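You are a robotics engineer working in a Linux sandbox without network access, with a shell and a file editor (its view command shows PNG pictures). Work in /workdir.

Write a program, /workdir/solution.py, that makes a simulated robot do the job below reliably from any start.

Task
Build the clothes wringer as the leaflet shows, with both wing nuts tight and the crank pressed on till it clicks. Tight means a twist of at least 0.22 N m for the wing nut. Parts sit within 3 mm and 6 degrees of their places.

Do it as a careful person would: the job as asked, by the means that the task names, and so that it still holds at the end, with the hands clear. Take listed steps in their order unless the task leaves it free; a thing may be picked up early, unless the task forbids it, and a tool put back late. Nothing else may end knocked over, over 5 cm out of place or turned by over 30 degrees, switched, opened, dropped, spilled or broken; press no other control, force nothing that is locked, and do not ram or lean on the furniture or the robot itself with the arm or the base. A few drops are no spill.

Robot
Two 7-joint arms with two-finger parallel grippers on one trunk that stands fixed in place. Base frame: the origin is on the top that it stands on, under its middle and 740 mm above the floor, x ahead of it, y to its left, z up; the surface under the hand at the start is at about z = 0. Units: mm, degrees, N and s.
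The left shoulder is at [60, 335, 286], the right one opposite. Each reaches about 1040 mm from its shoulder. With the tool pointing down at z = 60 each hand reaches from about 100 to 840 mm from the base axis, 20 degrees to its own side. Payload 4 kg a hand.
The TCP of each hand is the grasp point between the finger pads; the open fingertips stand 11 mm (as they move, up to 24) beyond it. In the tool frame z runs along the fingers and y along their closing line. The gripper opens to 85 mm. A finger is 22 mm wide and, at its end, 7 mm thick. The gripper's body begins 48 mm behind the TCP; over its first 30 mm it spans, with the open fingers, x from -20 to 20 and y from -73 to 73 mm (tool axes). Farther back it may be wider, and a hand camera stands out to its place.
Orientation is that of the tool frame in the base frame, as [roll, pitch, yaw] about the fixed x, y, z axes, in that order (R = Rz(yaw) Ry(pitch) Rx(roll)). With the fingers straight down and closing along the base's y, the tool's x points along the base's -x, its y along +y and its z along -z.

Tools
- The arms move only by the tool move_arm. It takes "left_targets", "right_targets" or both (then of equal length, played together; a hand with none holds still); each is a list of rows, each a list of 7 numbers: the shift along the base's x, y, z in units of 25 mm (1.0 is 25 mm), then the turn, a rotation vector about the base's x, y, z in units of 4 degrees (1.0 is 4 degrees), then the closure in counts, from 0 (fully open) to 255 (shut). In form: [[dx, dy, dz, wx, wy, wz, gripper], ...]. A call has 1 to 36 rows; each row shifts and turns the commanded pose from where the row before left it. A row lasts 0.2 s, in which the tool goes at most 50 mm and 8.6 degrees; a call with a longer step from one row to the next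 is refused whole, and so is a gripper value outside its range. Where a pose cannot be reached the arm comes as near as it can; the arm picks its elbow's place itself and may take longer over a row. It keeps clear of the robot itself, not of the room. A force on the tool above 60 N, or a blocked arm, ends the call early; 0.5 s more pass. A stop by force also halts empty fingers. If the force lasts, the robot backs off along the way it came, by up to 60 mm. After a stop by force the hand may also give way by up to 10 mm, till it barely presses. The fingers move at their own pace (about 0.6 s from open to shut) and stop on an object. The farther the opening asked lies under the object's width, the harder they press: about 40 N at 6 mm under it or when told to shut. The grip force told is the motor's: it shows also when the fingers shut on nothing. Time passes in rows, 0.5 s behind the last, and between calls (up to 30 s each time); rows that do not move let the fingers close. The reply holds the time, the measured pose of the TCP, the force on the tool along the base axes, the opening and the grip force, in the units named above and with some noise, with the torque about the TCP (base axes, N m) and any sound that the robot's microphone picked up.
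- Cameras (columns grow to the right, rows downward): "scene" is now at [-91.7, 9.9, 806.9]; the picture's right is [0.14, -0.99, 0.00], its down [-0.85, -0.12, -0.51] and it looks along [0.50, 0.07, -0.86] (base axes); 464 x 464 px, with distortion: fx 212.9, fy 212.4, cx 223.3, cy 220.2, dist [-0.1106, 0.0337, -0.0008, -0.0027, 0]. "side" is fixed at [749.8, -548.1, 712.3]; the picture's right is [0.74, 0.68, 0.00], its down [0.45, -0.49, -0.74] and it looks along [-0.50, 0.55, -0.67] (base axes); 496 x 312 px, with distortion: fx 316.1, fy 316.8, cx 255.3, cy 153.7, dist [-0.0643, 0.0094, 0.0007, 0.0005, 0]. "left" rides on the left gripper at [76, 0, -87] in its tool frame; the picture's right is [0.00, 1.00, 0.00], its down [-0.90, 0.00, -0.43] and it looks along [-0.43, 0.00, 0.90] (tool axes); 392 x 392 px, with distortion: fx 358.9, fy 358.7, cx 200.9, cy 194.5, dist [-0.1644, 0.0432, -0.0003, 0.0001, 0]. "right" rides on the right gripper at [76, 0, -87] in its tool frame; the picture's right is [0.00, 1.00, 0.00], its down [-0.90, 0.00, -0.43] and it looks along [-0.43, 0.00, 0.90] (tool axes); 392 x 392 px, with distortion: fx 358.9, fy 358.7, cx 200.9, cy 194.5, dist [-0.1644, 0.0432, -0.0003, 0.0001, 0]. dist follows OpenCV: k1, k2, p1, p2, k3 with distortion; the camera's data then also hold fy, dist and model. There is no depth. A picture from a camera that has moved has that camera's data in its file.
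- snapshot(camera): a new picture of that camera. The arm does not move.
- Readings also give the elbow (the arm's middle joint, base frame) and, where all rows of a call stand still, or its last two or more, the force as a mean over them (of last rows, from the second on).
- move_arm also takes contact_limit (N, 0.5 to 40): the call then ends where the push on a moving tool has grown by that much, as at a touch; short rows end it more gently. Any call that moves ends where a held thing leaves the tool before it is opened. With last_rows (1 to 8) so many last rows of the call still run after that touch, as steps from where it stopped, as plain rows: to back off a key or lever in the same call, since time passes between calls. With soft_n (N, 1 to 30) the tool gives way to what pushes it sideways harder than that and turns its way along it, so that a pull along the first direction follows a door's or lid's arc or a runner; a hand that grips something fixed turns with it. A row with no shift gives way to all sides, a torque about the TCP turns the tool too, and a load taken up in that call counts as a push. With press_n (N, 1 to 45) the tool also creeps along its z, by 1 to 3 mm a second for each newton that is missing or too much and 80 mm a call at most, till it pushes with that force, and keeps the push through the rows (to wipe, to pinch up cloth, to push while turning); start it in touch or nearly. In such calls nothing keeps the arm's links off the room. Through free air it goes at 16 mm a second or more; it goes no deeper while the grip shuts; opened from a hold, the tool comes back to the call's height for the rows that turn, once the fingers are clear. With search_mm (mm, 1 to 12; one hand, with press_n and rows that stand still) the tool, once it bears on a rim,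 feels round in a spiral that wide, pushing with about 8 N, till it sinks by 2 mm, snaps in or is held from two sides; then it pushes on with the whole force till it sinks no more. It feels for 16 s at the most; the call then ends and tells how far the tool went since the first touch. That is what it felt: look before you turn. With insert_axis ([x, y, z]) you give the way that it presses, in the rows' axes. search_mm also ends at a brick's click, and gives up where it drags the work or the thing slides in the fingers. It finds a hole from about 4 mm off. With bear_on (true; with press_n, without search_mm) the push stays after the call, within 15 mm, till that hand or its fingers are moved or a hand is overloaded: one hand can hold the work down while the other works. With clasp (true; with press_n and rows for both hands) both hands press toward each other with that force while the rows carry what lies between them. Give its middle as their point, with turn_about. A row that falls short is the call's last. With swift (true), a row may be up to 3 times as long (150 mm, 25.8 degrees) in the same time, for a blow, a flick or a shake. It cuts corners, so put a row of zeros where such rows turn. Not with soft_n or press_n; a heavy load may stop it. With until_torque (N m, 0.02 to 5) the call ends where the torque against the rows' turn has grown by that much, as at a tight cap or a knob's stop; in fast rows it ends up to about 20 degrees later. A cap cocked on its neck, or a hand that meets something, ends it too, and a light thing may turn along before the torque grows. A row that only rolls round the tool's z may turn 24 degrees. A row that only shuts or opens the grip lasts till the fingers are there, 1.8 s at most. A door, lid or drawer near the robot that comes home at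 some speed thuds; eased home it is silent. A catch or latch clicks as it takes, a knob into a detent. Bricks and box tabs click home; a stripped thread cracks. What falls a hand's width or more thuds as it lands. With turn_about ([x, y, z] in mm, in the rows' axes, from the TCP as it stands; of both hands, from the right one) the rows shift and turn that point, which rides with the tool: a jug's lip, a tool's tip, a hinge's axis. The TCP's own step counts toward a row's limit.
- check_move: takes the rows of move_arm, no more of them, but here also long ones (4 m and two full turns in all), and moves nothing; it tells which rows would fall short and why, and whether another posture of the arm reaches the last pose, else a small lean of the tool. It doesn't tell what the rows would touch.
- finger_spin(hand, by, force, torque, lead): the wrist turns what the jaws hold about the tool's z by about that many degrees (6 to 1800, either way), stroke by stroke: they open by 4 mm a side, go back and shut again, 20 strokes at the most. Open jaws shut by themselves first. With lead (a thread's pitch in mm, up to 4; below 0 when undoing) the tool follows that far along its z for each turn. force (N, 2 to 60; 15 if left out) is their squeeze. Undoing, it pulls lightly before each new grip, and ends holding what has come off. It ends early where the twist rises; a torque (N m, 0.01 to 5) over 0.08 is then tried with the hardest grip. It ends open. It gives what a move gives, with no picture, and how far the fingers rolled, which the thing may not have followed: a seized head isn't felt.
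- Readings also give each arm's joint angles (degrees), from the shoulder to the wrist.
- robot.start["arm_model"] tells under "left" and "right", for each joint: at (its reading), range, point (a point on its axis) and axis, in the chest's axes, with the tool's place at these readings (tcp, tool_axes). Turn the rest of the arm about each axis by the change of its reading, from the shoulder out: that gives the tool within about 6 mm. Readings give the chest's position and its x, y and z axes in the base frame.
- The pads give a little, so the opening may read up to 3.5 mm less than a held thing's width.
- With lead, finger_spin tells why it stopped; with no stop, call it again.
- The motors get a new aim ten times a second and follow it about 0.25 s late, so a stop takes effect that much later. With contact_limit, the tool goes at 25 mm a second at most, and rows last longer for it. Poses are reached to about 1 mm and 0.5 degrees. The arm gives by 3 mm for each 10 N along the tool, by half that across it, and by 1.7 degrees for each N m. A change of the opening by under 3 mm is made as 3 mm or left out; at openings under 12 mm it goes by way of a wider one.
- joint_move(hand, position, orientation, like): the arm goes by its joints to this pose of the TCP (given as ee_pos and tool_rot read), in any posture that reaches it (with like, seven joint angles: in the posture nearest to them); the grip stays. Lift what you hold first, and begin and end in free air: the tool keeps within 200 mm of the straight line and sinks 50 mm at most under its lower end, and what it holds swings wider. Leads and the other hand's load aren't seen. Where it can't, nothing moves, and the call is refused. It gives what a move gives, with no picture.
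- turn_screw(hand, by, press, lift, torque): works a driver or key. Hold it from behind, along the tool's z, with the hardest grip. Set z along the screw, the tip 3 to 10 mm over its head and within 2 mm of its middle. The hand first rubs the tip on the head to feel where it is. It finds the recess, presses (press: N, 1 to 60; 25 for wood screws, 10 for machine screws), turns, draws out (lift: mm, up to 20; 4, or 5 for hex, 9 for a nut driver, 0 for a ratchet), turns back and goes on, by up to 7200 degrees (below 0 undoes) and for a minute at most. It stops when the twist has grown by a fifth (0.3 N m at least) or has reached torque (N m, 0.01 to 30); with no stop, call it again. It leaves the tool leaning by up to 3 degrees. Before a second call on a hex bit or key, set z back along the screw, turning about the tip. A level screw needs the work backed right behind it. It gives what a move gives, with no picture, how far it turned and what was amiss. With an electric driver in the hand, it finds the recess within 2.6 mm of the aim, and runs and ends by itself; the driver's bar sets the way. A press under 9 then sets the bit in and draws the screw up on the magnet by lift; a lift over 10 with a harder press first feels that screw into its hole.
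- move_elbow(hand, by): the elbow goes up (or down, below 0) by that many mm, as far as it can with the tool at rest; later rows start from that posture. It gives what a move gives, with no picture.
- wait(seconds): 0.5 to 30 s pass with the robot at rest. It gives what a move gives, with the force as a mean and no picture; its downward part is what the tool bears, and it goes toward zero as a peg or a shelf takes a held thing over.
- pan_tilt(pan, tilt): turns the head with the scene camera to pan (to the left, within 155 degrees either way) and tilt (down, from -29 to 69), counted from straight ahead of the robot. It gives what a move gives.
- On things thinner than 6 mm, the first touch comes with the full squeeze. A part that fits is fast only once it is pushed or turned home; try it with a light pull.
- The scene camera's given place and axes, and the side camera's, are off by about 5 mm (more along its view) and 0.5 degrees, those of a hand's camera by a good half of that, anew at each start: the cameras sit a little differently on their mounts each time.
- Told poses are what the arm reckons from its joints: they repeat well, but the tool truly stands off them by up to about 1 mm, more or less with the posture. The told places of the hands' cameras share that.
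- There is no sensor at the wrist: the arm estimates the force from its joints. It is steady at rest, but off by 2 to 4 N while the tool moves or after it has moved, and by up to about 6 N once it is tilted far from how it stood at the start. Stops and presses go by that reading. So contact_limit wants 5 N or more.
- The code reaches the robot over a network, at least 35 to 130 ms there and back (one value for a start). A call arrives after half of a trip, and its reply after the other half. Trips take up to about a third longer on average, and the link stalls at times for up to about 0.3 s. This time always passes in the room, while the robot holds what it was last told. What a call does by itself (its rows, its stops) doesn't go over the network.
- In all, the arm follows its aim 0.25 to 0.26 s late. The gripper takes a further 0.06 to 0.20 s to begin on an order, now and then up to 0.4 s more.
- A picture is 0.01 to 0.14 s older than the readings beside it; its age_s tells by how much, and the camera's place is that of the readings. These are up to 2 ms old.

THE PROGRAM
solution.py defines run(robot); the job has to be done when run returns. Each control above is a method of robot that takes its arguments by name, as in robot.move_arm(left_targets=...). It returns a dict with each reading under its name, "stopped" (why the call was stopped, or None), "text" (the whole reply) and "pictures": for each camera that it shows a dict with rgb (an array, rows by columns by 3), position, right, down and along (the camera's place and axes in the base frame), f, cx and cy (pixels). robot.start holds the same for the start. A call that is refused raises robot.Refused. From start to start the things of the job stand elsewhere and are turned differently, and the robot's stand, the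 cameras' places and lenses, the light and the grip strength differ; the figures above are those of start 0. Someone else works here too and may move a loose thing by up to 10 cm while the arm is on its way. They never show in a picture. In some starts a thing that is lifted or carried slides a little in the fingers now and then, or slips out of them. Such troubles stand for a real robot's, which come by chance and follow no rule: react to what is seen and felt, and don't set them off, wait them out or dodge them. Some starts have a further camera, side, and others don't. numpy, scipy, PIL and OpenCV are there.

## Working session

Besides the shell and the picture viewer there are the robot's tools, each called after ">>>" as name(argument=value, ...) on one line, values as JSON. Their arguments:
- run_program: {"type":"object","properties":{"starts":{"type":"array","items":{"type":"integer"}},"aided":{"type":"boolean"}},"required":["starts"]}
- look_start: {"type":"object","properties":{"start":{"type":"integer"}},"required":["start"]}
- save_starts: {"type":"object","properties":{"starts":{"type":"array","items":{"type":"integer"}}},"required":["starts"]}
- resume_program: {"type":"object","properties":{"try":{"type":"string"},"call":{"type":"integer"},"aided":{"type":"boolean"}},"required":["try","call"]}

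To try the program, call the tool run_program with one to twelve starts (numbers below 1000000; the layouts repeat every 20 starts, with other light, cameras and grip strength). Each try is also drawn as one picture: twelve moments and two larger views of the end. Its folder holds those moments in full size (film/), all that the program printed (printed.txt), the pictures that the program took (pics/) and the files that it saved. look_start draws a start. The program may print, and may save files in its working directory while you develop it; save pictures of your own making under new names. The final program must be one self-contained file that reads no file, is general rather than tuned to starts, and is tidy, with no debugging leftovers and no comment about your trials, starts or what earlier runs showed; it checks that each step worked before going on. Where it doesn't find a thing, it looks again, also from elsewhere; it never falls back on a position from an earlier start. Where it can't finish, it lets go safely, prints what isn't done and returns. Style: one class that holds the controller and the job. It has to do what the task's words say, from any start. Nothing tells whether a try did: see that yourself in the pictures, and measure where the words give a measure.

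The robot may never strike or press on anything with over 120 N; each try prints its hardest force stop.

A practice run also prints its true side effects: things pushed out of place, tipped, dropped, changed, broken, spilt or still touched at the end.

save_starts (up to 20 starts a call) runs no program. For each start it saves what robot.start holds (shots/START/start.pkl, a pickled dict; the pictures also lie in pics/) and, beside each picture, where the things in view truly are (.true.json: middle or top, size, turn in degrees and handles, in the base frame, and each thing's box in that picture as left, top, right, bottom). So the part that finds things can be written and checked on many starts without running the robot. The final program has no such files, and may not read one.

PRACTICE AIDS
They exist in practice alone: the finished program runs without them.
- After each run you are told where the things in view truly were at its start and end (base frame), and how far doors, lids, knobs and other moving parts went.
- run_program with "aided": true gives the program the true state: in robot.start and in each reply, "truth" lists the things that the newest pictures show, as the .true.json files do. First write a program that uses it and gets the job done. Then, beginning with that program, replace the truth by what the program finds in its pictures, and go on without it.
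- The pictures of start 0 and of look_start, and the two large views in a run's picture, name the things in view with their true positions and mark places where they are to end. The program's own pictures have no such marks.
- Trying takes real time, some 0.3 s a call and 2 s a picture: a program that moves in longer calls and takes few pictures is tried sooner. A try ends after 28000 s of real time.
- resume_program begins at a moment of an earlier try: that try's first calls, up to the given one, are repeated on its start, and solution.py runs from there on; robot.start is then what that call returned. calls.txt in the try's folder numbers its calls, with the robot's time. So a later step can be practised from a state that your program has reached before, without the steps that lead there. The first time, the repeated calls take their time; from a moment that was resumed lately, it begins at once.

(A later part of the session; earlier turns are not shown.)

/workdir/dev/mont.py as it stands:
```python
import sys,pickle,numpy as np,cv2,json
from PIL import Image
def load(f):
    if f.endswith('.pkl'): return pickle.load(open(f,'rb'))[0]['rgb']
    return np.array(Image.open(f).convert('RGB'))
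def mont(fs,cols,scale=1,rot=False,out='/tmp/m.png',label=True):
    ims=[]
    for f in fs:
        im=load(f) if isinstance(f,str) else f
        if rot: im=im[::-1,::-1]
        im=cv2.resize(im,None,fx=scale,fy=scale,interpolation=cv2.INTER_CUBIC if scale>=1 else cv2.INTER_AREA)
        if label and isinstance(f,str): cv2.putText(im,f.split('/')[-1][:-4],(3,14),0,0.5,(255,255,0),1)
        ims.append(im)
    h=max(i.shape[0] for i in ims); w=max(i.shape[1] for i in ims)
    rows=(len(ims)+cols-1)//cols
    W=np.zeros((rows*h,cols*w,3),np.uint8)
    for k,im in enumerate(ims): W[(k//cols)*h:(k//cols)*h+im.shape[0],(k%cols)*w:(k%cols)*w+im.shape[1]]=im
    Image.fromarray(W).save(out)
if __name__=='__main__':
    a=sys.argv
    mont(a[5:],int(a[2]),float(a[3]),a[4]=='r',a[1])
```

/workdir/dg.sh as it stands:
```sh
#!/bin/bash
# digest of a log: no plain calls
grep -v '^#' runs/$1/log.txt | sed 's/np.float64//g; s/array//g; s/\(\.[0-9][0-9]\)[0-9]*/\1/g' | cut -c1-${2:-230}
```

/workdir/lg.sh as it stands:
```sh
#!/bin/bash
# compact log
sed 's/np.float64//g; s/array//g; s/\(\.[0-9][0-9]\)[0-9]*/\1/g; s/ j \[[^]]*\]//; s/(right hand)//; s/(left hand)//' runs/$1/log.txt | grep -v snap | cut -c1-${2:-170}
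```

```bash
cd /workdir; ./dg.sh 026_start9 220 | head -90
```

```text
==== KEEP wing nut 427
SEATED wing nut True [-0.35 0.62 -0.83 -0.04 0.02 59.69] 0.93 0.79 TRUE [285.0, 31.0, 201.0] y-21.0 t0 d[0. -1.14 0.33]
TWIST 14 0.65 -0.02
==== KEEP wing nut 500
inspect wing nut [((1.13), ([144.92, -58.83, 11.97]), 176, ([-0., 1., 0.]))]
plan wing nut 0.94 right ((0.48), (0.08), ((0.36), 0), ([0. , 18.95, 24.9 , -46.72, 46.72, 80.93]), (-94.30), (-30.54))
near [1.08 -1.56 0.16] [146. -60.4 12.13] [16.7 73.3 -0.19] 0.89 TRUE [147.0, -47.0, 13.0] y177.0 t90 d[-0.06 0.94 1.92]
near [-0.06 0.47 0.92] [145.94 -59.93 13.05] [18.5 71.5 -0.38] 0.94 TRUE [147.0, -47.0, 13.0] y177.0 t90 d[-0.39 0.09 1.46]
near [-0.91 -1.06 0.02] [142.12 -60.86 13.07] [-1.19 83.19 6.71] 0.29 TRUE [152.0, -48.0, 13.0] y176.0 t90 d[-8.98 -0.47 1.83]
TROUBLE wing nut it is no longer where it was
found crank [154.99 -73.32 14.72] -91 [0.09 0.99 0.06] 1.27
found wing nut [151.73 -59.99 12.03] 179 [0. 1. -0.] 1.25
missing []
SEATED wing nut False [-0.05 -0.11 -1.15 -0. -0.01 154.61] 0.16 0.02 TRUE [285.0, 31.0, 193.0] y-56.0 t0 d[-156.76 -114.41 -7.37]
SEATED wing nut False [-0.05 0.07 -6.15 -0.01 -0.01 11.24] 0.19 0.03 TRUE [285.0, 31.0, 193.0] y-56.0 t0 d[194.04 -1.88 -2.36]
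inspect wing nut [((1.27), ([150.15, -60.13, 11.89]), 175, ([0., 1., -0.]))]
plan wing nut 1.29 left ((0.56), (0.05), ((0.67), 0), ([0. , 19.42, 19.4 , -58.11, -58.11, -75.73]), (85.39), (9.41))
near [-0.67 0.96 0.14] [149.48 -59.18 12.03] [13.67 76.27 -1.24] 0.88 TRUE [152.0, -48.0, 13.0] y176.0 t90 d[-1.46 1.35 -0.17]
near [0.22 -0.01 -0.17] [149.7 -59.19 11.86] [16.35 73.62 -0.94] 0.81 TRUE [152.0, -48.0, 13.0] y176.0 t90 d[-1.13 1.52 -0.17]
near [-0.59 -0.34 0.03] [146.56 -59.29 11.89] [-6.48 82.98 2.69] 0.74 TRUE [148.0, -48.0, 13.0] y176.0 t90 d[-0.78 1.03 -0.07]
near [-0.66 -0.08 0.01] [146.91 -59.46 11.9 ] [4.32 84.68 3.1 ] 0.74 TRUE [148.0, -48.0, 13.0] y176.0 t90 d[-0.21 1.11 0.07]
held [-0.37 0.59 -0.93 1.03 0.65 -0.15] seen [-0.16 0.61 -1.3 1.04 0.7 -0.17] 0.84 0.82 TRUE [148.0, -48.0, 13.0] y177.0 t90 d[-0.65 1.08 -0.38]
watch 0.12 0.83 0.82 TRUE [318.0, -60.0, 224.0] y99.0 t1 d[-1.01 -0.46 1.05]
plan wing nut 0.18 right ((0.06), (0.11), ((0.00), 0), ([0. , 0. , 27.8, 0. , 0. , 90. ]), (-170.60), (-150.54))
near [-1.09 -0.92 0.08] [317.05 -61.12 181.85] [-0. -0.02 89.98] 0.99 TRUE [318.0, -61.0, 194.0] y99.0 t0 d[-0.02 -0.96 0.65]
near [0.02 -0.11 -0.14] [317.07 -61.23 181.71] [0.01 -0.03 89.96] 0.95 TRUE [318.0, -61.0, 194.0] y99.0 t0 d[0.08 -0.96 0.79]
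held [0.38 0.01 0.64 0.07 -0.13 0.08] seen [0.34 0. 0.59 0.08 0.1 0.08] 0.9 0.91 TRUE [318.0, -61.0, 194.0] y99.0 t0 d[0.18 -1.15 0.79]
watch 0.42 0.89 0.94 TRUE [282.0, -162.0, 272.0] y120.0 t0 d[0.11 -1. -0.69]
frame [0.22 -0.28 -0.02 0. 0. 0.02] [0.82]
guide [0.26 -0.37 -0.03 0. 0. 0.02]
watch 0.43 0.89 0.93 TRUE [352.0, -151.0, 223.0] y120.0 t1 d[-0.11 -0.99 -0.27]
frame [0.16 -0.11 -0.06 0. -0. 0.03] [0.84, 0.88]
guide [0.18 -0.12 -0.05 0. -0. 0.03]
POKE wing nut [0. 0.] 0.21
SEATED wing nut True [0.08 0.09 -0.17 -0.01 0. 20.01] 0.94 0.76 TRUE [352.0, -151.0, 201.0] y120.0 t0 d[-0.06 -0.23 -0.33]
==== KEEP nut on 638
SEATED wing nut True [-0.08 0.49 -1.23 -0.04 -0.01 20.04] 0.95 0.8 TRUE [352.0, -151.0, 201.0] y120.0 t0 d[-0.05 -0.66 0.73]
TWIST 14 0.82 -0.09
==== KEEP crank 712
inspect crank [((1.3), ([156.36, -74.58, 15.15]), -91, ([0.09, 0.99, 0.05]))]
plan crank 0.9 left ((0.48), (0.09), ((0.31), 0), ([7.17, 18.08, 0. , 29.58, 110.4 , 110.4 ]), (87.98), (-76.54))
near [-0.88 0.83 0.09] [155.49 -73.75 15.24] [5.13 83.98 3.14] 1.0 TRUE [180.0, -110.0, 17.0] y-1.0 t85 d[0.96 1.74 -1.05]
near [-0.05 -0.78 1.18] [155.44 -74.54 16.42] [5.17 83.96 3.11] 0.4 TRUE [180.0, -110.0, 17.0] y-1.0 t85 d[0.1 0.64 -1.15]
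held [-0.24 0.28 0.1 1.02 0.1 1.64] seen [-0.24 0.22 0.24 0.92 0.01 1.59] 0.58 0.58 TRUE [180.0, -110.0, 17.0] y-1.0 t85 d[-1.28 0.79 -1.54]
watch 0.34 0.57 0.61 TRUE [332.0, 134.0, 277.0] y-168.0 t90 d[-0.72 4.98 -0.77]
frame [-0.32 0.17 0.11 0. -0. -0.1 ] [0.76]
guide [0.08 -0.1 0.07 0. -0. -0.1 ]
watch 0.29 0.58 0.66 TRUE [264.0, 122.0, 76.0] y-168.0 t90 d[-1.62 4.82 -0.31]
frame [-0.45 0.23 0.08 0. 0. -0.1 ] [0.76, 0.57]
guide [0.05 -0.22 -0.01 0. 0. -0.1 ]
POKE crank [0. 0.] 10.38
watch 2.01 0.35 0.35 TRUE [264.0, 112.0, 71.0] y-168.0 t97 d[-1.8 -0.62 0.47]
frame [-0.39 0.17 0.16 0. 0. -0.11] [0.76, 0.55]
guide [0.16 -0.13 -0.06 0. 0. -0.11]
POKE crank [0. 0.] 10.67
watch 1.2 0.28 0.34 TRUE [263.0, 112.0, 70.0] y-167.0 t98 d[-1.28 -0.97 0.36]
frame [-0.46 0.22 0.08 0. 0. -0.1 ] [0.76, 0.64]
guide [0.04 -0.12 -0.02 0. 0. -0.1 ]
POKE crank [1. 0.] 9.99
watch 0.51 0.29 0.34 TRUE [262.0, 112.0, 71.0] y-167.0 t98 d[-1.46 -0.65 -0.29]
frame [-0.39 0.18 0.11 -0. 0. -0.11] [0.76, 0.57]
guide [0.12 0.06 -0.1 -0. 0. -0.11]
POKE crank [-1. 0.] 9.8
watch 1.37 0.21 0.19 TRUE [264.0, 111.0, 67.0] y-165.0 t97 d[-0.97 -4.08 2.16]
frame [-0.41 0.25 -0.06 0. 0. -0.11] [0.76, 0.5]
guide [0.06 -0.1 -0.22 0. 0. -0.11]
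POKE crank [0. 1.] 8.91
watch 0.92 0.19 0.3 TRUE [265.0, 111.0, 70.0] y-166.0 t96 d[-0.49 -4.47 3.06]
frame [-0.52 0.31 -0.09 0. 0. -0.12] [0.75, 0.46]
guide [-0.05 0.08 -0.19 0. 0. -0.12]
POKE crank [0. -1.] 5.12
SEATED crank True [-0.04 -1.05 0.18 81.38 -1.34 0.81] 0.69 0.68 TRUE [270.0, 94.0, 69.0] y-170.0 t90 d[-1.23 -3.67 0.52]
SEATED crank True [2.29 0.25 0.04 38.81 -1. 0.22] 0.72 0.62 TRUE [276.0, 98.0, 54.0] y-170.0 t90 d[-0.81 -18.51 -8.75]
SEATED crank True [0.36 0.44 0.1 6.58 0.94 0.03] 0.76 0.63 TRUE [289.0, 98.0, 49.0] y-170.0 t90 d[-0.36 -24.5 -20.84]
SEATED crank True [0.41 -0.18 0. 20.95 -0.54 -0. ] 0.41 0.78 TRUE [294.0, 101.0, 49.0] y9.0 t90 d[71.05 11.45 -30.15]
SEATED crank False [0. 0.27 0.04 29.59 -1.83 0.38] 0.4 0.74 TRUE [302.0, 101.0, 52.0] y10.0 t90 d[69.27 0.73 -26.51]
TROUBLE crank it is not on the roller
missing ['crank']
SEATED crank True [0.54 0.41 0. -27.59 -3.57 -0.94] 0.69 0.59 TRUE [302.0, 101.0, 52.0] y10.0 t90 d[68. 23.48 -15.69]
SEATED crank True [1.08 -0.33 -0. -119.65 -0.17 -0.71] 0.47 0.7 TRUE [294.0, 100.0, 49.0] y10.0 t90 d[68.93 9.83 31.45]
SEATED crank True [1.78 -0.75 -0.06 16.08 -0.47 -0.03] 0.67 0.82 TRUE [285.0, 99.0, 50.0] y-170.0 t90 d[-0.63 -22.51 -16.76]
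SEATED crank False [0.17 -0.11 0.05 31.4 -0.73 0.09] 0.36 0.79 TRUE [294.0, 100.0, 49.0] y9.0 t90 d[70.22 5.74 -32.01]
TROUBLE crank it is not on the roller
missing ['crank']
SEATED crank True [-1.04 0.84 0.07 10.85 3.91 -0.27] 0.45 0.81 TRUE [294.0, 100.0, 49.0] y9.0 t90 d[73.25 16.51 -22.02]
SEATED crank False [0.36 -0.28 0.04 30. -0.57 0.1 ] 0.39 0.74 TRUE [294.0, 100.0, 49.0] y9.0 t90 d[70.12 6.69 -31.74]
TROUBLE crank it is not on the roller
missing ['crank']
SEATED crank True [-0.01 -0.31 0.03 -5.96 -3.7 -0.32] 0.8 0.46 TRUE [294.0, 100.0, 49.0] y9.0 t90 d[69.03 24.58 -25.55]
SEATED crank False [-0.02 -0.69 0.06 29.24 -0.51 0.05] 0.38 0.75 TRUE [295.0, 100.0, 49.0] y9.0 t90 d[70.35 6.68 -31.33]
```

View /workdir/runs/026_start9/film.png

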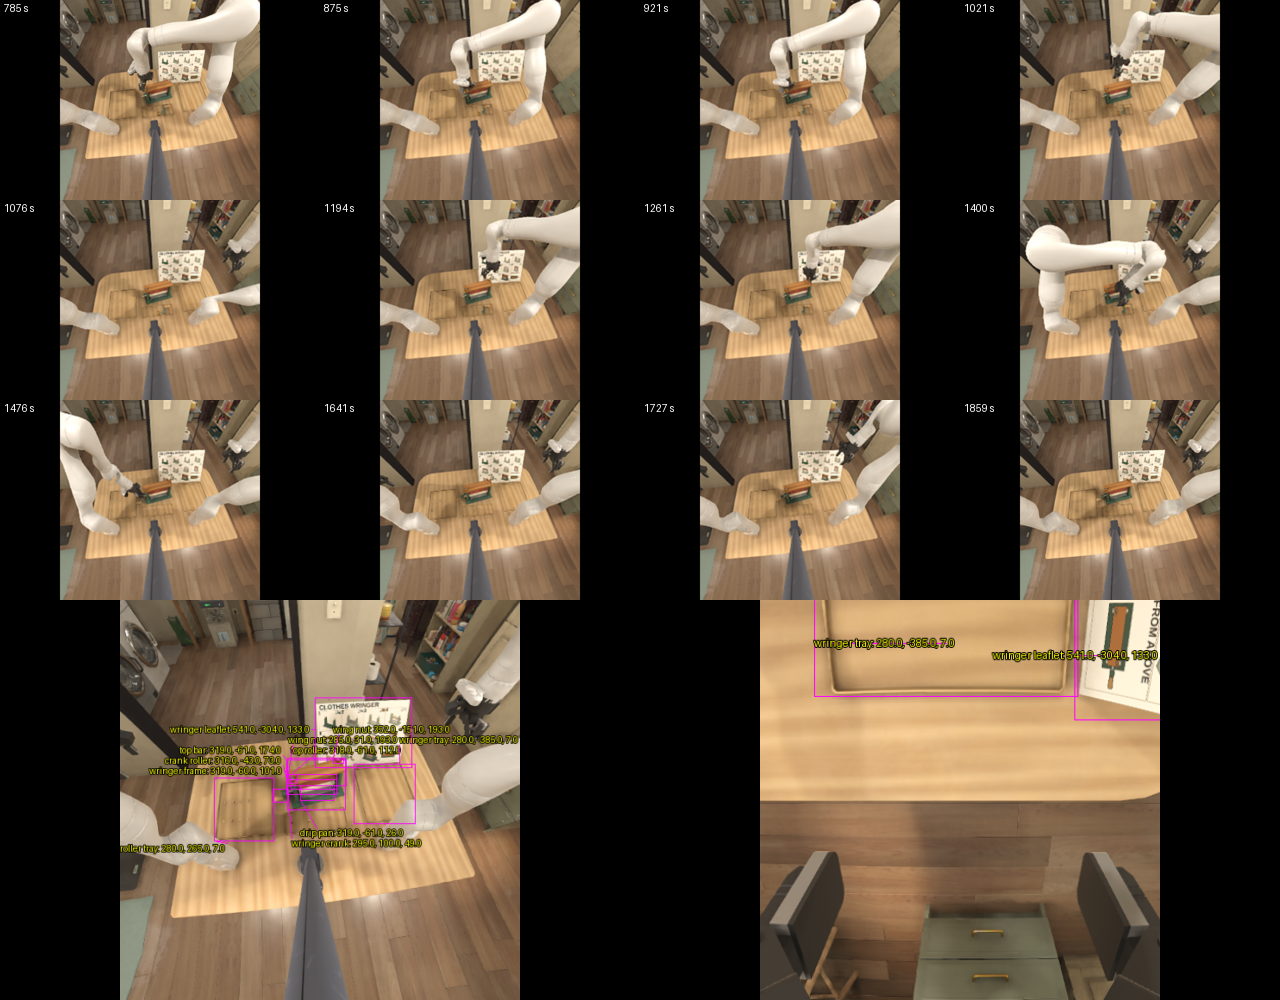

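```bash
cd /workdir && ls runs/026_start9/*.jpg | sed 's/.*\///' | tr '\n' ' '; ./lg.sh 026_start9 210 | sed -n '/KEEP crank/,/TROUBLE/p'
```

```text
o432_seated.jpg o505_inspect.jpg o510_near.jpg o514_near.jpg o521_near.jpg o550_survey0.jpg o550_survey1.jpg o550_survey2.jpg o550_survey3.jpg o550_survey4.jpg o558_seated.jpg o562_seated.jpg o566_inspect.jpg o574_near.jpg o578_near.jpg o585_near.jpg o592_near.jpg o595_held.jpg o615_near.jpg o619_near.jpg o622_held.jpg o628_aim.jpg o631_aim.jpg o638_seated.jpg o643_seated.jpg o717_inspect.jpg o725_near.jpg o729_near.jpg o732_held.jpg o738_aim.jpg o742_aim.jpg o746_aim.jpg o750_aim.jpg o754_aim.jpg o758_aim.jpg o762_aim.jpg o771_seated.jpg o776_seated.jpg o781_seated.jpg o786_seated.jpg o791_seated.jpg o821_survey0.jpg o821_survey1.jpg o821_survey2.jpg o821_survey3.jpg o821_survey4.jpg o830_seated.jpg o835_seated.jpg o840_seated.jpg o845_seated.jpg o874_survey0.jpg o874_survey1.jpg o874_survey2.jpg o874_survey3.jpg o874_survey4.jpg o883_seated.jpg o888_seated.jpg o917_survey0.jpg o917_survey1.jpg o917_survey2.jpg o917_survey3.jpg o917_survey4.jpg o926_seated.jpg o931_seated.jpg o960_survey0.jpg o960_survey1.jpg o960_survey2.jpg o960_survey3.jpg o960_survey4.jpg o969_seated.jpg o974_seated.jpg ==== KEEP crank 712
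#713 t1375/706 3 r [352.3 -150. 290.4] [-179.9 -0.7 35.8] F [-0.6 1. 0.3] T [-0.17 -0.14 -0.11] o 85.1 0.1
#714 t1379/710 20 r [168.6 -57. 290.5] [-179.8 -24.9 -90.3] F [3.2 -0.2 -1.2] T [-0.21 0.25 -0.32] o 85.1 0.0
#715 t1380/710 move_elbow r {'by': 300} [168.5 -57.1 290.4] [-179.9 -24.9 -90.2] F [3.1 -0.4 -1. ] T [-0.18 0.25 -0.32] o 85.1 0.1
#716 t1383/712 8 r [167.5 -57. 129.9] [-179.9 -24.9 -90.2] F [2.1 -0.6 -0.8] T [-0.33 0.15 -0.19] o 85.1 0.0
inspect crank [((1.3), ([156.36, -74.58, 15.15]), -91, ([0.09, 0.99, 0.05]))]
plan crank 0.9 left ((0.48), (0.09), ((0.31), 0), ([7.17, 18.08, 0. , 29.58, 110.4 , 110.4 ]), (87.98), (-76.54))
#718 t1386/715 11 r [167.2 -57.3 359.8] [-179.9 -24.8 -90.2] F [1.3 1. -0.9] T [-0.47 -0.04 -0.22] o 85.1 0.0
#719 t1392/720 27 r [300.3 -520.5 359.2] [-179.9 0. 90.1] F [0.7 0.5 -1.2] T [-0.01 0.21 -0.04] o 85.1 0.1
#720 t1394/722 move_elbow r {'by': 300} [300.5 -519.4 360.3] [-180. 0.1 90. ] F [1.2 0.1 -1.2] T [-0.05 0.14 -0.11] o 85.1 0.0
#721 t1395/723 2 r [299.7 -520. 359.6] [-180. 0.1 90. ] F [1.4 -1.8 -2.7] T [0.19 0.14 -0.1 ] o 85.1 0.0
#722 t1400/726 18 l [158.9 -35.6 289.4] [176.4 24.8 -92.7] F [-0.5 1.4 1.3] T [-0.16 -0.05 0. ] o 84.9 0.0
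#723 t1401/727 move_elbow l {'by': 300} [159. -35.7 290.3] [176.4 24.7 -92.7] F [0. 1.6 1.1] T [-0.17 0. -0.01] o 84.9 0.1
#724 t1403/729 9 l [159.6 -34.6 110.6] [176.9 25. -93. ] F [-0.5 1.5 1.2] T [-0.31 -0.08 0.23] o 84.9 0.0
near [-0.88 0.83 0.09] [155.49 -73.75 15.24] [5.13 83.98 3.14] 1.0 TRUE [180.0, -110.0, 17.0] y-1.0 t85 d[0.96 1.74 -1.05]
#726 t1404/731 3 l [156.4 -79.1 88.7] [176.9 25. -93. ] F [-0.6 2. 2. ] T [-0.23 -0.14 -0.03] o 84.9 0.0
#727 t1406/732 3 l [156.4 -79. 88.8] [176.9 24.9 -93. ] F [-0.56 1.97 1.92] T [-0.22 -0.14 -0.03] o 35.2 0.1
#728 t1407/733 2 l [156.4 -79.3 63.5] [176.3 25. -93.2] F [-1. 2. 2.6] T [-0.28 -0.22 0. ] o 35.2 0.0
near [-0.05 -0.78 1.18] [155.44 -74.54 16.42] [5.17 83.96 3.11] 0.4 TRUE [180.0, -110.0, 17.0] y-1.0 t85 d[0.1 0.64 -1.15]
#730 t1411/737 13 l {'contact_limit': 8} [156.6 -80.9 34.9] [176.3 25. -92.2] F [-1. 1.3 1.8] T [-0.4 -0.31 0.16] o 35.2 0.0
#731 t1413/739 3 l [156.6 -80.9 35.1] [176.3 25. -92.2] F [-1.04 1.48 1.99] T [-0.39 -0.26 0.14] o 23.9 36.1
held [-0.24 0.28 0.1 1.02 0.1 1.64] seen [-0.24 0.22 0.24 0.92 0.01 1.59] 0.58 0.58 TRUE [180.0, -110.0, 17.0] y-1.0 t85 d[-1.28 0.79 -1.54]
#733 t1415/743 7 l [156.4 -80.6 65.2] [176.3 25. -92.2] F [-1.4 2.2 -1.1] T [-0.27 -0.16 -0.27] o 23.9 36.1
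#734 t1418/747 10 l [155.8 -80.2 290.5] [176.7 24.8 -92.1] F [-0.1 1.8 -0.8] T [-0.31 -0.09 0.03] o 23.9 36.2
#735 t1425/757 33 l [364.1 115. 290.5] [-163. 28.6 109.7] F [0.1 -1.8 0. ] T [-0.05 -0.14 -0.2 ] o 23.9 36.0
#736 t1426/758 move_elbow l {'by': 300} [364.1 115. 290.3] [-163. 28.6 109.6] F [0.1 -1.7 0. ] T [-0.06 -0.13 -0.21] o 23.9 36.1
#737 t1427/760 2 l [364.7 113.4 289.8] [-162.9 28.2 109.8] F [0. 1. 0.2] T [-0.32 -0.13 -0.09] o 23.9 36.1
watch 0.34 0.57 0.61 TRUE [332.0, 134.0, 277.0] y-168.0 t90 d[-0.72 4.98 -0.77]
frame [-0.32 0.17 0.11 0. -0. -0.1 ] [0.76]
guide [0.08 -0.1 0.07 0. -0. -0.1 ]
#739 t1429/763 4 l [296.2 102. 289.8] [-162.9 28.2 109.8] F [0.5 1.3 -0.1] T [-0.1 -0.02 -0.24] o 23.9 36.1
#740 t1436/774 36 l {'contact_limit': 9} [295.5 101.9 113.4] [-162.9 28.2 109.9] F [-0.1 0.9 0.7] T [-0.13 -0.14 0.05] o 23.9 36.3
#741 t1438/776 6 l {'contact_limit': 9} [296.4 102.1 88.8] [-162.9 28.2 109.8] F [0.2 1.1 -0.3] T [-0.26 -0.07 -0.1 ] o 23.9 36.8
watch 0.29 0.58 0.66 TRUE [264.0, 122.0, 76.0] y-168.0 t90 d[-1.62 4.82 -0.31]
frame [-0.45 0.23 0.08 0. 0. -0.1 ] [0.76, 0.57]
guide [0.05 -0.22 -0.01 0. 0. -0.1 ]
#743 t1440/779 3 l [297.1 97.9 89.7] [-163. 28.3 109.8] F [0.2 1.3 0.2] T [-0.29 0.08 -0.25] o 23.9 36.1
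#744 t1444/788 24 l {'contact_limit': 9} [300. 82.9 90.3] [-163. 28. 109.8] F [-0.4 1.9 -0.1] T [-0.4 0.13 -0.12] o 23.7 36.1 stopped in row 16 : the force on the tool changed by as much as was asked; the comma
POKE crank [0. 0.] 10.38
#745 t1446/794 7 l [297.2 92.9 89.1] [-162.9 28.8 109.7] F [0.9 0.4 0. ] T [-0.12 -0.1 -0.16] o 23.7 35.3
watch 2.01 0.35 0.35 TRUE [264.0, 112.0, 71.0] y-168.0 t97 d[-1.8 -0.62 0.47]
frame [-0.39 0.17 0.16 0. 0. -0.11] [0.76, 0.55]
guide [0.16 -0.13 -0.06 0. 0. -0.11]
#747 t1447/797 3 l [298.1 89.3 89.7] [-162.9 28.8 109.7] F [1.2 2.4 1.3] T [-0.37 0.05 -0.1 ] o 23.7 34.9
#748 t1449/804 16 l {'contact_limit': 9} [299.1 83.3 89.9] [-163.1 28.5 109.6] F [1.4 0.6 1.1] T [-0.15 0.19 -0.23] o 23.7 34.7 stopped in row 8 : the force on the tool changed by as much as was asked; the comm
POKE crank [0. 0.] 10.67
#749 t1451/808 6 l [296.8 92.8 88.7] [-162.9 29. 109.7] F [0.5 -0.1 0.2] T [-0.09 -0.11 -0.17] o 23.7 35.3
watch 1.2 0.28 0.34 TRUE [263.0, 112.0, 70.0] y-167.0 t98 d[-1.28 -0.97 0.36]
frame [-0.46 0.22 0.08 0. 0. -0.1 ] [0.76, 0.64]
guide [0.04 -0.12 -0.02 0. 0. -0.1 ]
#751 t1453/811 4 l [297.6 88.6 89.4] [-162.9 29. 109.7] F [0.2 1.6 -0.1] T [-0.36 -0.02 -0.18] o 23.7 34.5
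#752 t1455/818 16 l {'contact_limit': 9} [298.4 82.4 89.9] [-163. 28.6 109.6] F [1.3 2.3 0.4] T [-0.42 0.1 -0.19] o 23.7 35.4 stopped in row 8 : the force on the tool changed by as much as was asked; the comman
POKE crank [1. 0.] 9.99
#753 t1457/822 7 l [296.1 93.1 89.3] [-162.6 28.6 109.8] F [0.5 0.5 0.5] T [-0.02 -0.29 -0.18] o 23.7 34.9
watch 0.51 0.29 0.34 TRUE [262.0, 112.0, 71.0] y-167.0 t98 d[-1.46 -0.65 -0.29]
frame [-0.39 0.18 0.11 -0. 0. -0.11] [0.76, 0.57]
guide [0.12 0.06 -0.1 -0. 0. -0.11]
#755 t1459/826 4 l [298.7 89.2 89.2] [-162.6 28.6 109.7] F [-1.6 1.4 -0.5] T [-0.44 -0.1 -0.08] o 23.7 34.6
#756 t1462/834 16 l {'contact_limit': 9} [299.6 82.4 88.8] [-163. 28.4 109.3] F [-0.2 1.7 -1.6] T [-0.21 0.2 -0.27] o 22.3 30.8 stopped in row 10 : the force on the tool changed by as much as was asked; the com
POKE crank [-1. 0.] 9.8
#757 t1464/841 7 l [298. 92.2 89.3] [-162.8 28.6 109.6] F [-1.3 -2. -4.3] T [-0.16 -0.21 -0.18] o 22.1 31.2
watch 1.37 0.21 0.19 TRUE [264.0, 111.0, 67.0] y-165.0 t97 d[-0.97 -4.08 2.16]
frame [-0.41 0.25 -0.06 0. 0. -0.11] [0.76, 0.5]
guide [0.06 -0.1 -0.22 0. 0. -0.11]
#759 t1466/847 4 l [298.2 90.4 89.6] [-163. 28.2 109.7] F [-1.6 2.8 -6.3] T [-0.11 -0.03 -0.18] o 22.1 30.5
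#760 t1468/856 17 l {'contact_limit': 9} [299.7 81.4 89.1] [-162.9 28.1 109.7] F [-0.3 2.2 -3.6] T [-0.15 0.24 -0.23] o 22.1 31.0 stopped in row 11 : the force on the tool changed by as much as was asked; the c
POKE crank [0. 1.] 8.91
#761 t1470/863 7 l [297.6 91.3 92.9] [-162.7 29.4 109.6] F [-0.1 -3.2 -5.1] T [-0.15 -0.19 -0.27] o 22.1 31.0
watch 0.92 0.19 0.3 TRUE [265.0, 111.0, 70.0] y-166.0 t96 d[-0.49 -4.47 3.06]
frame [-0.52 0.31 -0.09 0. 0. -0.12] [0.75, 0.46]
guide [-0.05 0.08 -0.19 0. 0. -0.12]
#763 t1472/869 4 l [298.4 90.3 89. ] [-163.4 28.3 109.8] F [-2. 1.2 -2.1] T [-0.33 -0.11 0. ] o 22.1 31.4
#764 t1476/879 17 l {'contact_limit': 9} [300.8 77.5 88.8] [-163.4 27.9 109. ] F [-1.3 3. -0.7] T [-0.11 0.01 -0.32] o 22.1 30.8 stopped in row 15 : the force on the tool changed by as much as was asked; the co
POKE crank [0. -1.] 5.12
#765 t1478/885 6 l [300.8 76.3 88.6] [-163.3 27.9 109.1] F [-1.3 10.36 -0.91] T [-0.24 0.12 -0.41] o 22.1 30.8
#766 t1480/892 6 l [301.1 74.7 88.8] [-163.2 27.7 109.2] F [-3.36 12.87 -0.19] T [-0.04 0.17 -0.41] o 22.3 30.9
#767 t1481/898 6 l [301.6 72.6 88.5] [-163.3 27.5 109.5] F [-3.14 18.26 1.43] T [-0.05 0.24 -0.33] o 22.3 31.1
#769 t1484/907 2 l [302.4 67.2 88.7] [-163.2 27.5 109.4] F [-3.31 16.79 1.21] T [-0.16 0.37 -0.32] o 22.1 30.5
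#770 t1486/912 3 l [302.4 67.3 88.7] [-163.2 27.4 109.4] F [0.58 2.32 -0.07] T [-0.46 0.18 -0.03] o 36.3 0.0
SEATED crank True [-0.04 -1.05 0.18 81.38 -1.34 0.81] 0.69 0.68 TRUE [270.0, 94.0, 69.0] y-170.0 t90 d[-1.23 -3.67 0.52]
#772 t1490/917 7 l {'contact_limit': 10} [310.7 69.1 84.3] [-126.3 22.4 126.9] F [0. 1.8 -0.8] T [-0.53 -0.13 -0.05] o 36.3 0.0
#773 t1492/922 3 l [311.1 69.6 84.7] [-126.4 22.4 127. ] F [0.85 2.08 0.15] T [-0.53 -0.16 -0.14] o 23.7 35.8
#774 t1495/931 11 l [300.3 71.7 88.9] [-160.6 32.9 110.1] F [0.58 -2.75 -0.11] T [-0.22 0.17 -0.33] o 22.1 32.1
#775 t1497/935 3 l [300.3 71.7 88.9] [-160.6 32.9 110.1] F [1.92 1.33 0.25] T [-0.14 0.11 -0.38] o 36.3 0.0
SEATED crank True [2.29 0.25 0.04 38.81 -1. 0.22] 0.72 0.62 TRUE [276.0, 98.0, 54.0] y-170.0 t90 d[-0.81 -18.51 -8.75]
#777 t1501/940 6 l {'contact_limit': 10} [309.2 79.8 83.3] [-127. 21.6 125.7] F [1.5 1.7 0.8] T [-0.34 -0.15 -0.02] o 36.3 0.0
#778 t1502/943 3 l [308.3 79.6 84.9] [-127. 21.8 125.6] F [-0.09 1.79 2.36] T [-0.29 0.04 -0.15] o 23.7 36.5
#779 t1505/953 11 l [299.9 76.1 90.2] [-160.9 32.5 110.1] F [-0.89 7.32 4.97] T [0.03 0.2 -0.34] o 23.7 35.9
#780 t1507/956 3 l [299.9 76.1 90.2] [-160.9 32.5 110.1] F [1.63 0.46 0.72] T [-0.07 0.12 -0.36] o 35.6 0.1
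SEATED crank True [0.36 0.44 0.1 6.58 0.94 0.03] 0.76 0.63 TRUE [289.0, 98.0, 49.0] y-170.0 t90 d[-0.36 -24.5 -20.84]
#782 t1510/961 3 l {'contact_limit': 10} [303.4 71.6 86.6] [-152.2 30.8 114.5] F [0.2 1.8 1.8] T [-0.35 -0.07 -0.12] o 35.6 0.0
#783 t1512/966 3 l [302.2 71.5 87.1] [-151.7 30.8 114.5] F [-0.5 0.9 1.26] T [-0.37 0.22 -0.21] o 22.3 35.1
#784 t1515/975 11 l [300.8 72.9 87.8] [-159. 32.3 110.6] F [-0.1 -2.69 -2.6 ] T [-0.21 -0.22 -0.3 ] o 22.3 35.1
#785 t1517/979 3 l [300.8 72.9 87.8] [-159. 32.3 110.6] F [0.66 0.48 -0.13] T [-0.23 -0.12 -0.24] o 36.3 0.0
SEATED crank True [0.41 -0.18 0. 20.95 -0.54 -0. ] 0.41 0.78 TRUE [294.0, 101.0, 49.0] y9.0 t90 d[71.05 11.45 -30.15]
#787 t1520/983 5 l {'contact_limit': 10} [307.8 76.1 85.9] [-134.6 25.4 122.7] F [1.1 1.2 0.1] T [-0.35 0.03 -0.24] o 36.3 0.1
#788 t1522/986 3 l [306.9 76. 86.5] [-134.5 25.5 123. ] F [0.29 1.11 1.21] T [-0.31 0.05 -0.35] o 23.9 36.1
#789 t1525/995 11 l [300.9 74.7 89.4] [-157.2 31.9 112. ] F [-0.9 4.67 4.89] T [-0.21 0.21 -0.31] o 23.9 36.2
#790 t1526/998 3 l [300.8 74.7 89.4] [-157.4 32. 112. ] F [2.08 1.84 0.73] T [-0.3 0.19 -0.3 ] o 36.1 0.0
SEATED crank False [0. 0.27 0.04 29.59 -1.83 0.38] 0.4 0.74 TRUE [302.0, 101.0, 52.0] y10.0 t90 d[69.27 0.73 -26.51]
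TROUBLE crank it is not on the roller
```

```bash
cd /workdir && R=runs/026_start9; python3 dev/mont.py /tmp/m.png 4 0.55 n $R/o729_near.jpg $R/o732_held.jpg $R/o738_aim.jpg $R/o742_aim.jpg $R/o746_aim.jpg $R/o758_aim.jpg $R/o771_seated.jpg $R/o776_seated.jpg $R/o781_seated.jpg $R/o786_seated.jpg $R/o791_seated.jpg $R/o830_seated.jpg
```

```text
(no output)
```

View /tmp/m.png

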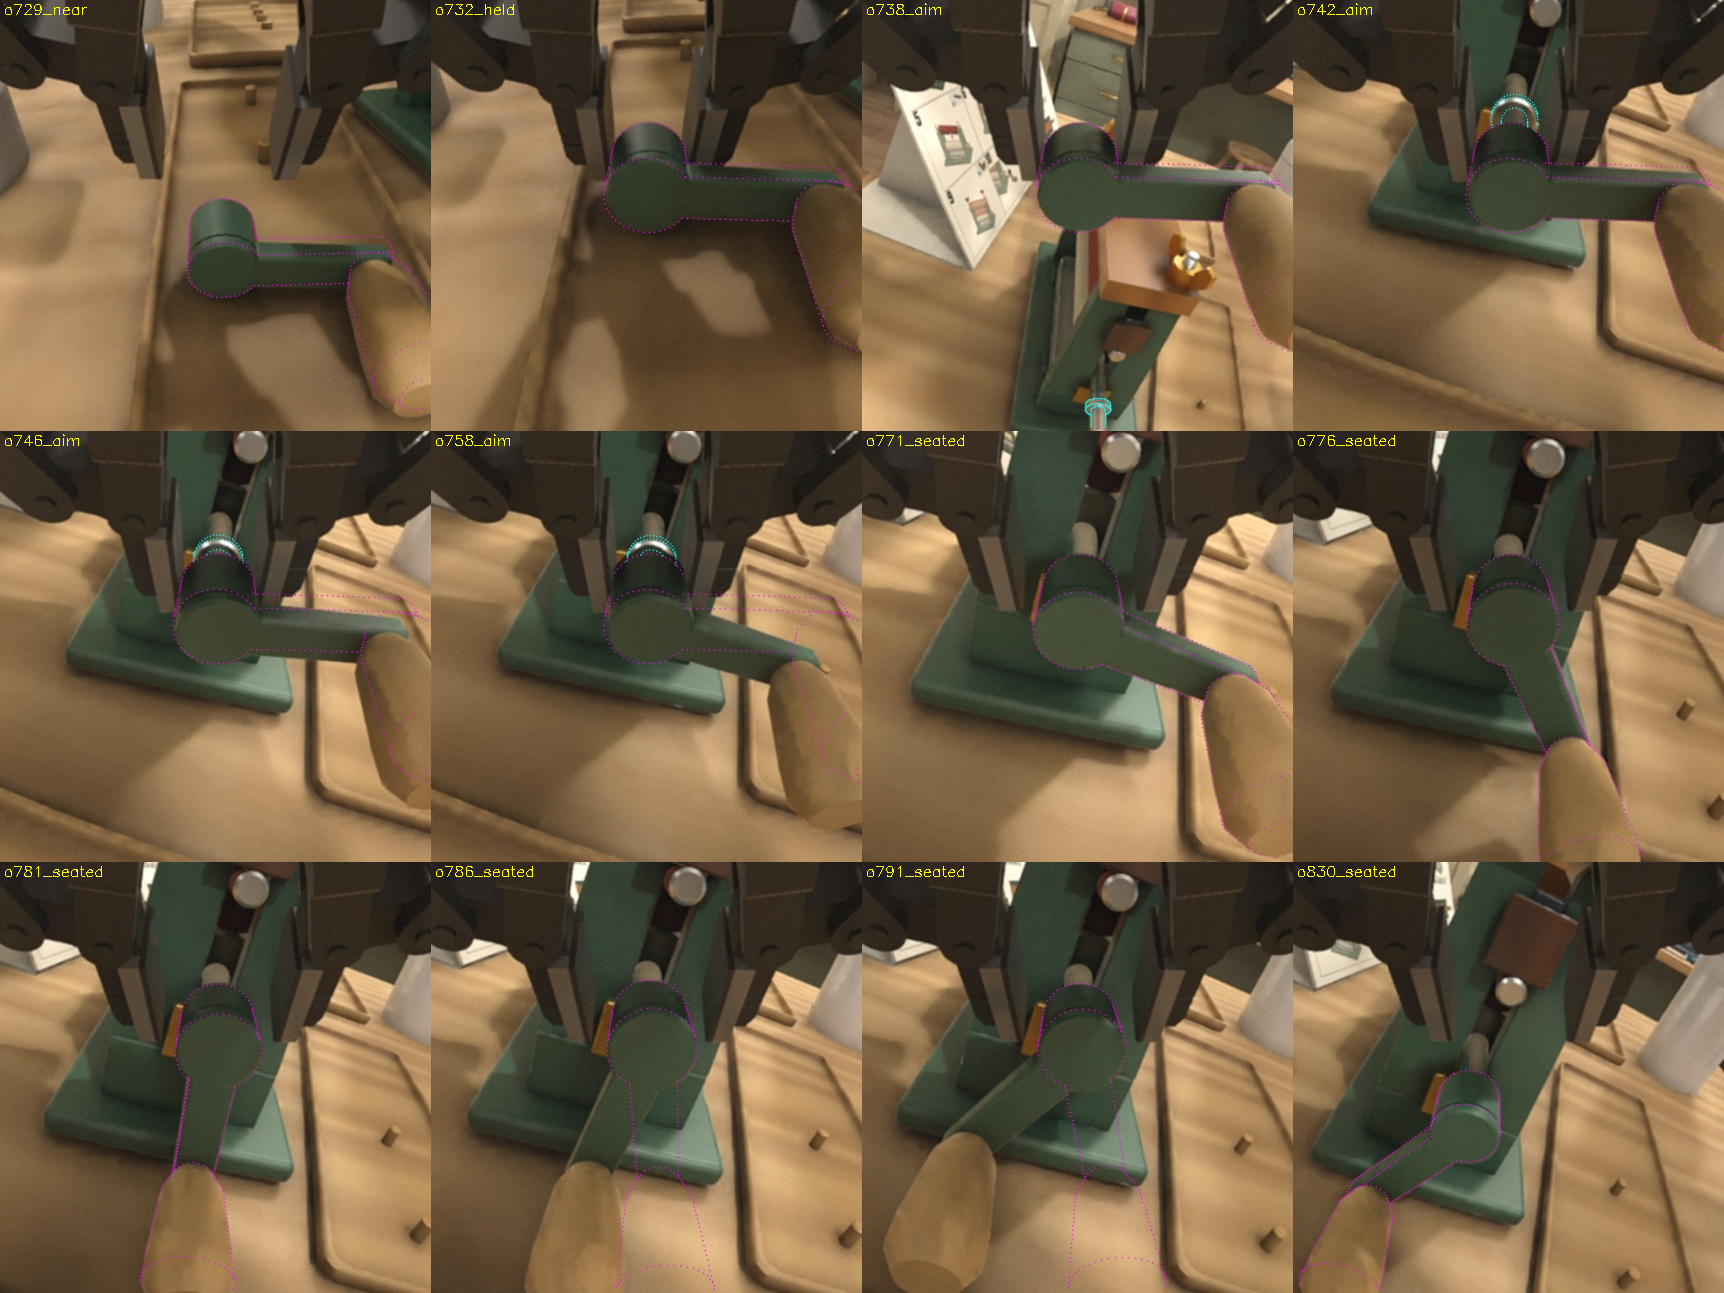

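```bash
cd /workdir && for r in 018 019 020 021 022; do echo == $r; ./lg.sh ${r}_start3 190 | grep -v -E "^(frame|guide|near|found)" | tail -42 | grep -E "contact|POKE|left|snap|heard|TRUE|poke" | tail -22; done; cat src/exp3.py | head -110
```

```text
== 018
== 019
#402 t725/10 16 l {'contact_limit': 8} [324. -107.9 83.6] [178.2 22. -97.5] F [-2.1 0. 1.3] T [-0.03 -0.31 0.12] o 24.0 38.7 stopped in row 11 : the force on the tool changed by as much as w
('poke', 0, -1) [20.16 -0.02 -1. ] [0.27 -2.08 1.3 ]
#405 t731/21 15 l {'contact_limit': 8} [324.4 -107.6 86. ] [177.9 22.6 -97.7] F [-2.5 -0.1 -0.1] T [-0.06 -0.26 -0.03] o 24.0 38.6 stopped in row 10 : the force on the tool changed by as muc
('poke', 0, 1) [19.81 0.34 1.4 ] [0.42 -2.47 -0.1 ]
#408 t736/31 15 l {'contact_limit': 8} [324. -107.6 82. ] [178.5 22.4 -97.1] F [-2. 0. 0.3] T [-0.1 -0.16 0.12] o 24.0 38.9 stopped in row 9 : the force on the tool changed by as much as was
('poke', 0, -2) [19.87 -0.06 -2.6 ] [0.26 -1.98 0.3 ]
#411 t744/45 16 l {'contact_limit': 8} [325.1 -98.6 88.1] [178.3 22.9 -97.7] F [-2.8 -1. 3.6] T [0.08 -0.3 -0.1 ] o 24.0 39.2
('poke', 0, 2) [10.8 -0.12 3.5 ] [1.35 -2.65 3.6 ]
#413 t748/58 21 l {'contact_limit': 12} [326. -90.1 88.2] [178.3 22.3 -97.7] F [-1.8 -1.9 1.5] T [-0.16 -0.43 -0.01] o 23.7 38.9 stopped in row 17 : the force on the tool changed by as much 
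== 020
#423 t762/25 26 l {'contact_limit': 6} [322.3 -128. 88.7] [179.9 19.5 -97.3] F [-2. -0.2 1.9] T [0. -0.16 -0.09] o 0.0 32.0 stopped in row 16 : the force on the tool changed by as much as wa
time: 780.9 left_ee_pos: [319.1, -119.4, 89.9] left_tool_rot: [-179.8, 18.5, -98.0] left_contact_force: [-6.1, -20.2, 2.7] left_mean force: [-4.89, -22.97, 2.34] left_torque: [-0.49, 0.0, 0.
== 021
dict_keys(['stopped', 'text', 'time', 'left_ee_pos', 'left_tool_rot', 'left_contact_force', 'left_mean force', 'left_torque', 'left_opening', 'left_grip_force', 'left_joint angles', 'left_el
== 022

    def plan(self, part, holds, places, turns):
        options = []
        for hand, hold in product(SIDE, holds):
            takes = [(strain(hand, part.pose @ t @ hold.tool), t) for t in turns]
            puts = [(strain(hand, self.frame @ p @ hold.tool), p) for p in places]
            for (a, t), (b, p) in product(takes, puts):
                if a + b < 3:
                    options.append((a + b + abs(hold.lean) / 100, hand, hold, t, p))
        best = None
        for cost, hand, hold, t, p in sorted(options, key=lambda o: o[0]):
            if best and cost > best[0]: break
            take = self.clearance(part.pose @ t @ hold.tool, hold.width + 12, part)
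            for drop in (range(0, 90, 4) if part.name == 'bearing block' else [0]):
                put = self.clearance(shift(z=drop) @ self.frame @ p @ hold.tool, hold.width + 2)
                if put > 2.5: break
            cost += drop / 60 + np.exp(-take / 2) * 3 + np.exp(-put / 2) * 3
            if not best or cost < best[0]: best = (cost, hand, hold, t, p, drop, take, put)
        log('plan', part.name, best[0], best[1], best[2].tip, best[2].lean, 'yaws', yaw_of(part.pose @ best[3] @ best[2].tool), yaw_of(self.frame @ best[4] @ best[2].tool), best[5:])
        return best[1:6]

    def pick(self, hand, name, pose, hold):
        shape = SHAPES[name]
        self.grip(hand, 85)
        self.travel(hand, shift(z=70) @ pose @ hold.tool)
        view = self.look(hand)
        pose = self.refine(view, shape, pose, [4, 4, 1, 0.5, 0.5, 5])
        overlay(view, [(shape, pose)], f'o{self.robot.n:03d}_pick')
        goal = pose @ hold.tool
        self.grip(hand, hold.width + 12)
        self.move(hand, shift(z=35) @ goal)
        self.move(hand, goal, 4, contact_limit=8)
        held = inv(self.tool(hand)) @ pose
        self.grip(hand, hold.width - (3 if name == 'drip pan' else 8))
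        self.rise(hand, 100, 10)
        view = self.look(hand)
        held = self.in_hand(view, shape, held)
        overlay(view, [(shape, view.tool @ held)], f'o{self.robot.n:03d}_held')
        return held

    def put(self, hand, name, held, hold, place, hover, depth):
        shape = SHAPES[name]
        goal = lambda z: shift(z=z) @ self.frame @ place @ inv(held)
        self.travel(hand, goal(hover))
        view = self.look(hand)
        held = self.in_hand(view, shape, held)
        self.refine_frame(view, [(shape, view.tool @ held)])
        overlay(view, [(shape, view.tool @ held)] + self.assembly(), f'o{self.robot.n:03d}_hover')
        self.move(hand, goal(hover - 1)); self.move(hand, goal(hover - 2))
        self.move(hand, goal(depth + 12), 3, contact_limit=8) and self.move(hand, goal(depth), 1, contact_limit=6)
        log('rest at', six_of(inv(self.frame @ place) @ self.tool(hand) @ held))
        view = self.look(hand)
        overlay(view, [(shape, view.tool @ self.in_hand(view, shape, held))] + self.assembly(), f'o{self.robot.n:03d}_down')
        self.grip(hand, hold.width + 10)
        self.rise(hand, 240, 15)
        self.grip(hand, 85)
        view = self.look(hand)
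        pose = self.refine(view, shape, self.frame @ place, [2, 2, 3, 2, 2, 2], self.assembly())
        overlay(view, [(shape, pose)] + self.assembly(), f'o{self.robot.n:03d}_done')
        log('seen at', six_of(inv(self.frame @ place) @ pose))
        for t in self.robot.truth:
            if t['name'] == name: log('TRUE', t, apply(inv(self.frame), t['centre']))
        self.built.append((name, place))

    def job(self, name, holds, place, hover, depth):
        part = next(p for p in self.loose if p.name == name)
        turns = [np.eye(4)] if name == 'crank roller' else [np.eye(4), HALF_TURN]
        hand, hold, t, p, drop = self.plan(part, holds, [place @ t for t in turns], turns)
        other = 'left' if hand == 'right' else 'right'
        if abs(self.aim[other][1, 3]) < 450: self.park(other)
        held = self.pick(hand, name, part.pose @ t, hold)
        self.loose = [q for q in self.loose if q is not part]
        self.put(hand, name, held, hold, p, hover, depth + drop)
        keep(self, name)

def run(robot):
    robot = Spy(robot)
    w = Wringer.__new__(Wringer); w.robot = robot; w.state = robot.r.move_arm(left_targets=[[0]*7])
    restore(w, '/workdir/runs/017_start3/state_374.pkl'); robot.n += 1
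    for h in SIDE: w.aim[h]=w.tool(h)
    w.grip('right',60); w.park('right')
    name='wringer crank'; shape=SHAPES[name]; hand='left'
    part=[p for p in w.loose if p.name==name][0]
    L=turn(X,-90*np.sign(part.pose[2,1]))
    hold=grasp((-4,0,-9),24,180,-25); hold.tool=L@hold.tool
    w.travel(hand,shift(z=90)@part.pose@hold.tool)
    view=w.look(hand); pose=w.refine(view,shape,part.pose,[3,3,2,5,3,3]); overlay(view,[(shape,pose)],'a')
    w.move(hand,shift(z=35)@pose@hold.tool)
    view=w.look(hand); pose=w.refine(view,shape,pose,[3,3,1,5,3,3]); overlay(view,[(shape,pose)],'b'); log(pose)
    w.grip(hand,36); w.move(hand,pose@hold.tool,3,contact_limit=8)
    held=inv(w.tool(hand))@pose
    w.grip(hand,16); w.rise(hand,100,10)
    def inh(view,held):
        c=shift(z=12); f=fit(lambda n:[(view,view.camera,shape,view.tool@c@nudge(n)@inv(c)@held,())],[2,.5,2,2,3,2]); log('in hand',f); return c@nudge(f)@inv(c)@held
    view=w.look(hand); held=inh(view,held); overlay(view,[(shape,view.tool@held)],'c')
    place=shift(126.6,0,72)@inv(L)
    goal=lambda x,z=0: w.frame@shift(x,0,z)@place@inv(held)
    w.travel(hand,goal(35,25))
    view=w.look(hand); held=inh(view,held)
    roller=w.frame@shift(0,0,72)
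    r=w.refine(view,SHAPES['crank roller'],roller,[1.5,1.5,1.5,.2,.2,.2],[w.assembly()[0],(shape,view.tool@held)])
    overlay(view,[(shape,view.tool@held),(SHAPES['crank roller'],r),w.assembly()[0]],'d')
    goal=lambda x,z=0: r@shift(126.6+x,0,z)@inv(L)@inv(held)
    w.move(hand,goal(27),10); w.move(hand,goal(25),10); keep(w,'before')
    view=w.look(hand); overlay(view,[(shape,view.tool@held),(SHAPES['crank roller'],r),w.assembly()[0]],'e')
    for x in range(23,-14,-2):
        here=w.aim[hand]; w.move(hand,goal(x),1); w.aim[hand]=goal(x)
        log(x,six_of(inv(r)@w.tool(hand)@held@L)-[126.6,0,0,0,0,0],r[:3,:3].T@w.state['left_contact_force'])
    view=w.look(hand); overlay(view,[(shape,view.tool@held),(SHAPES['crank roller'],r),w.assembly()[0]],'f')
```

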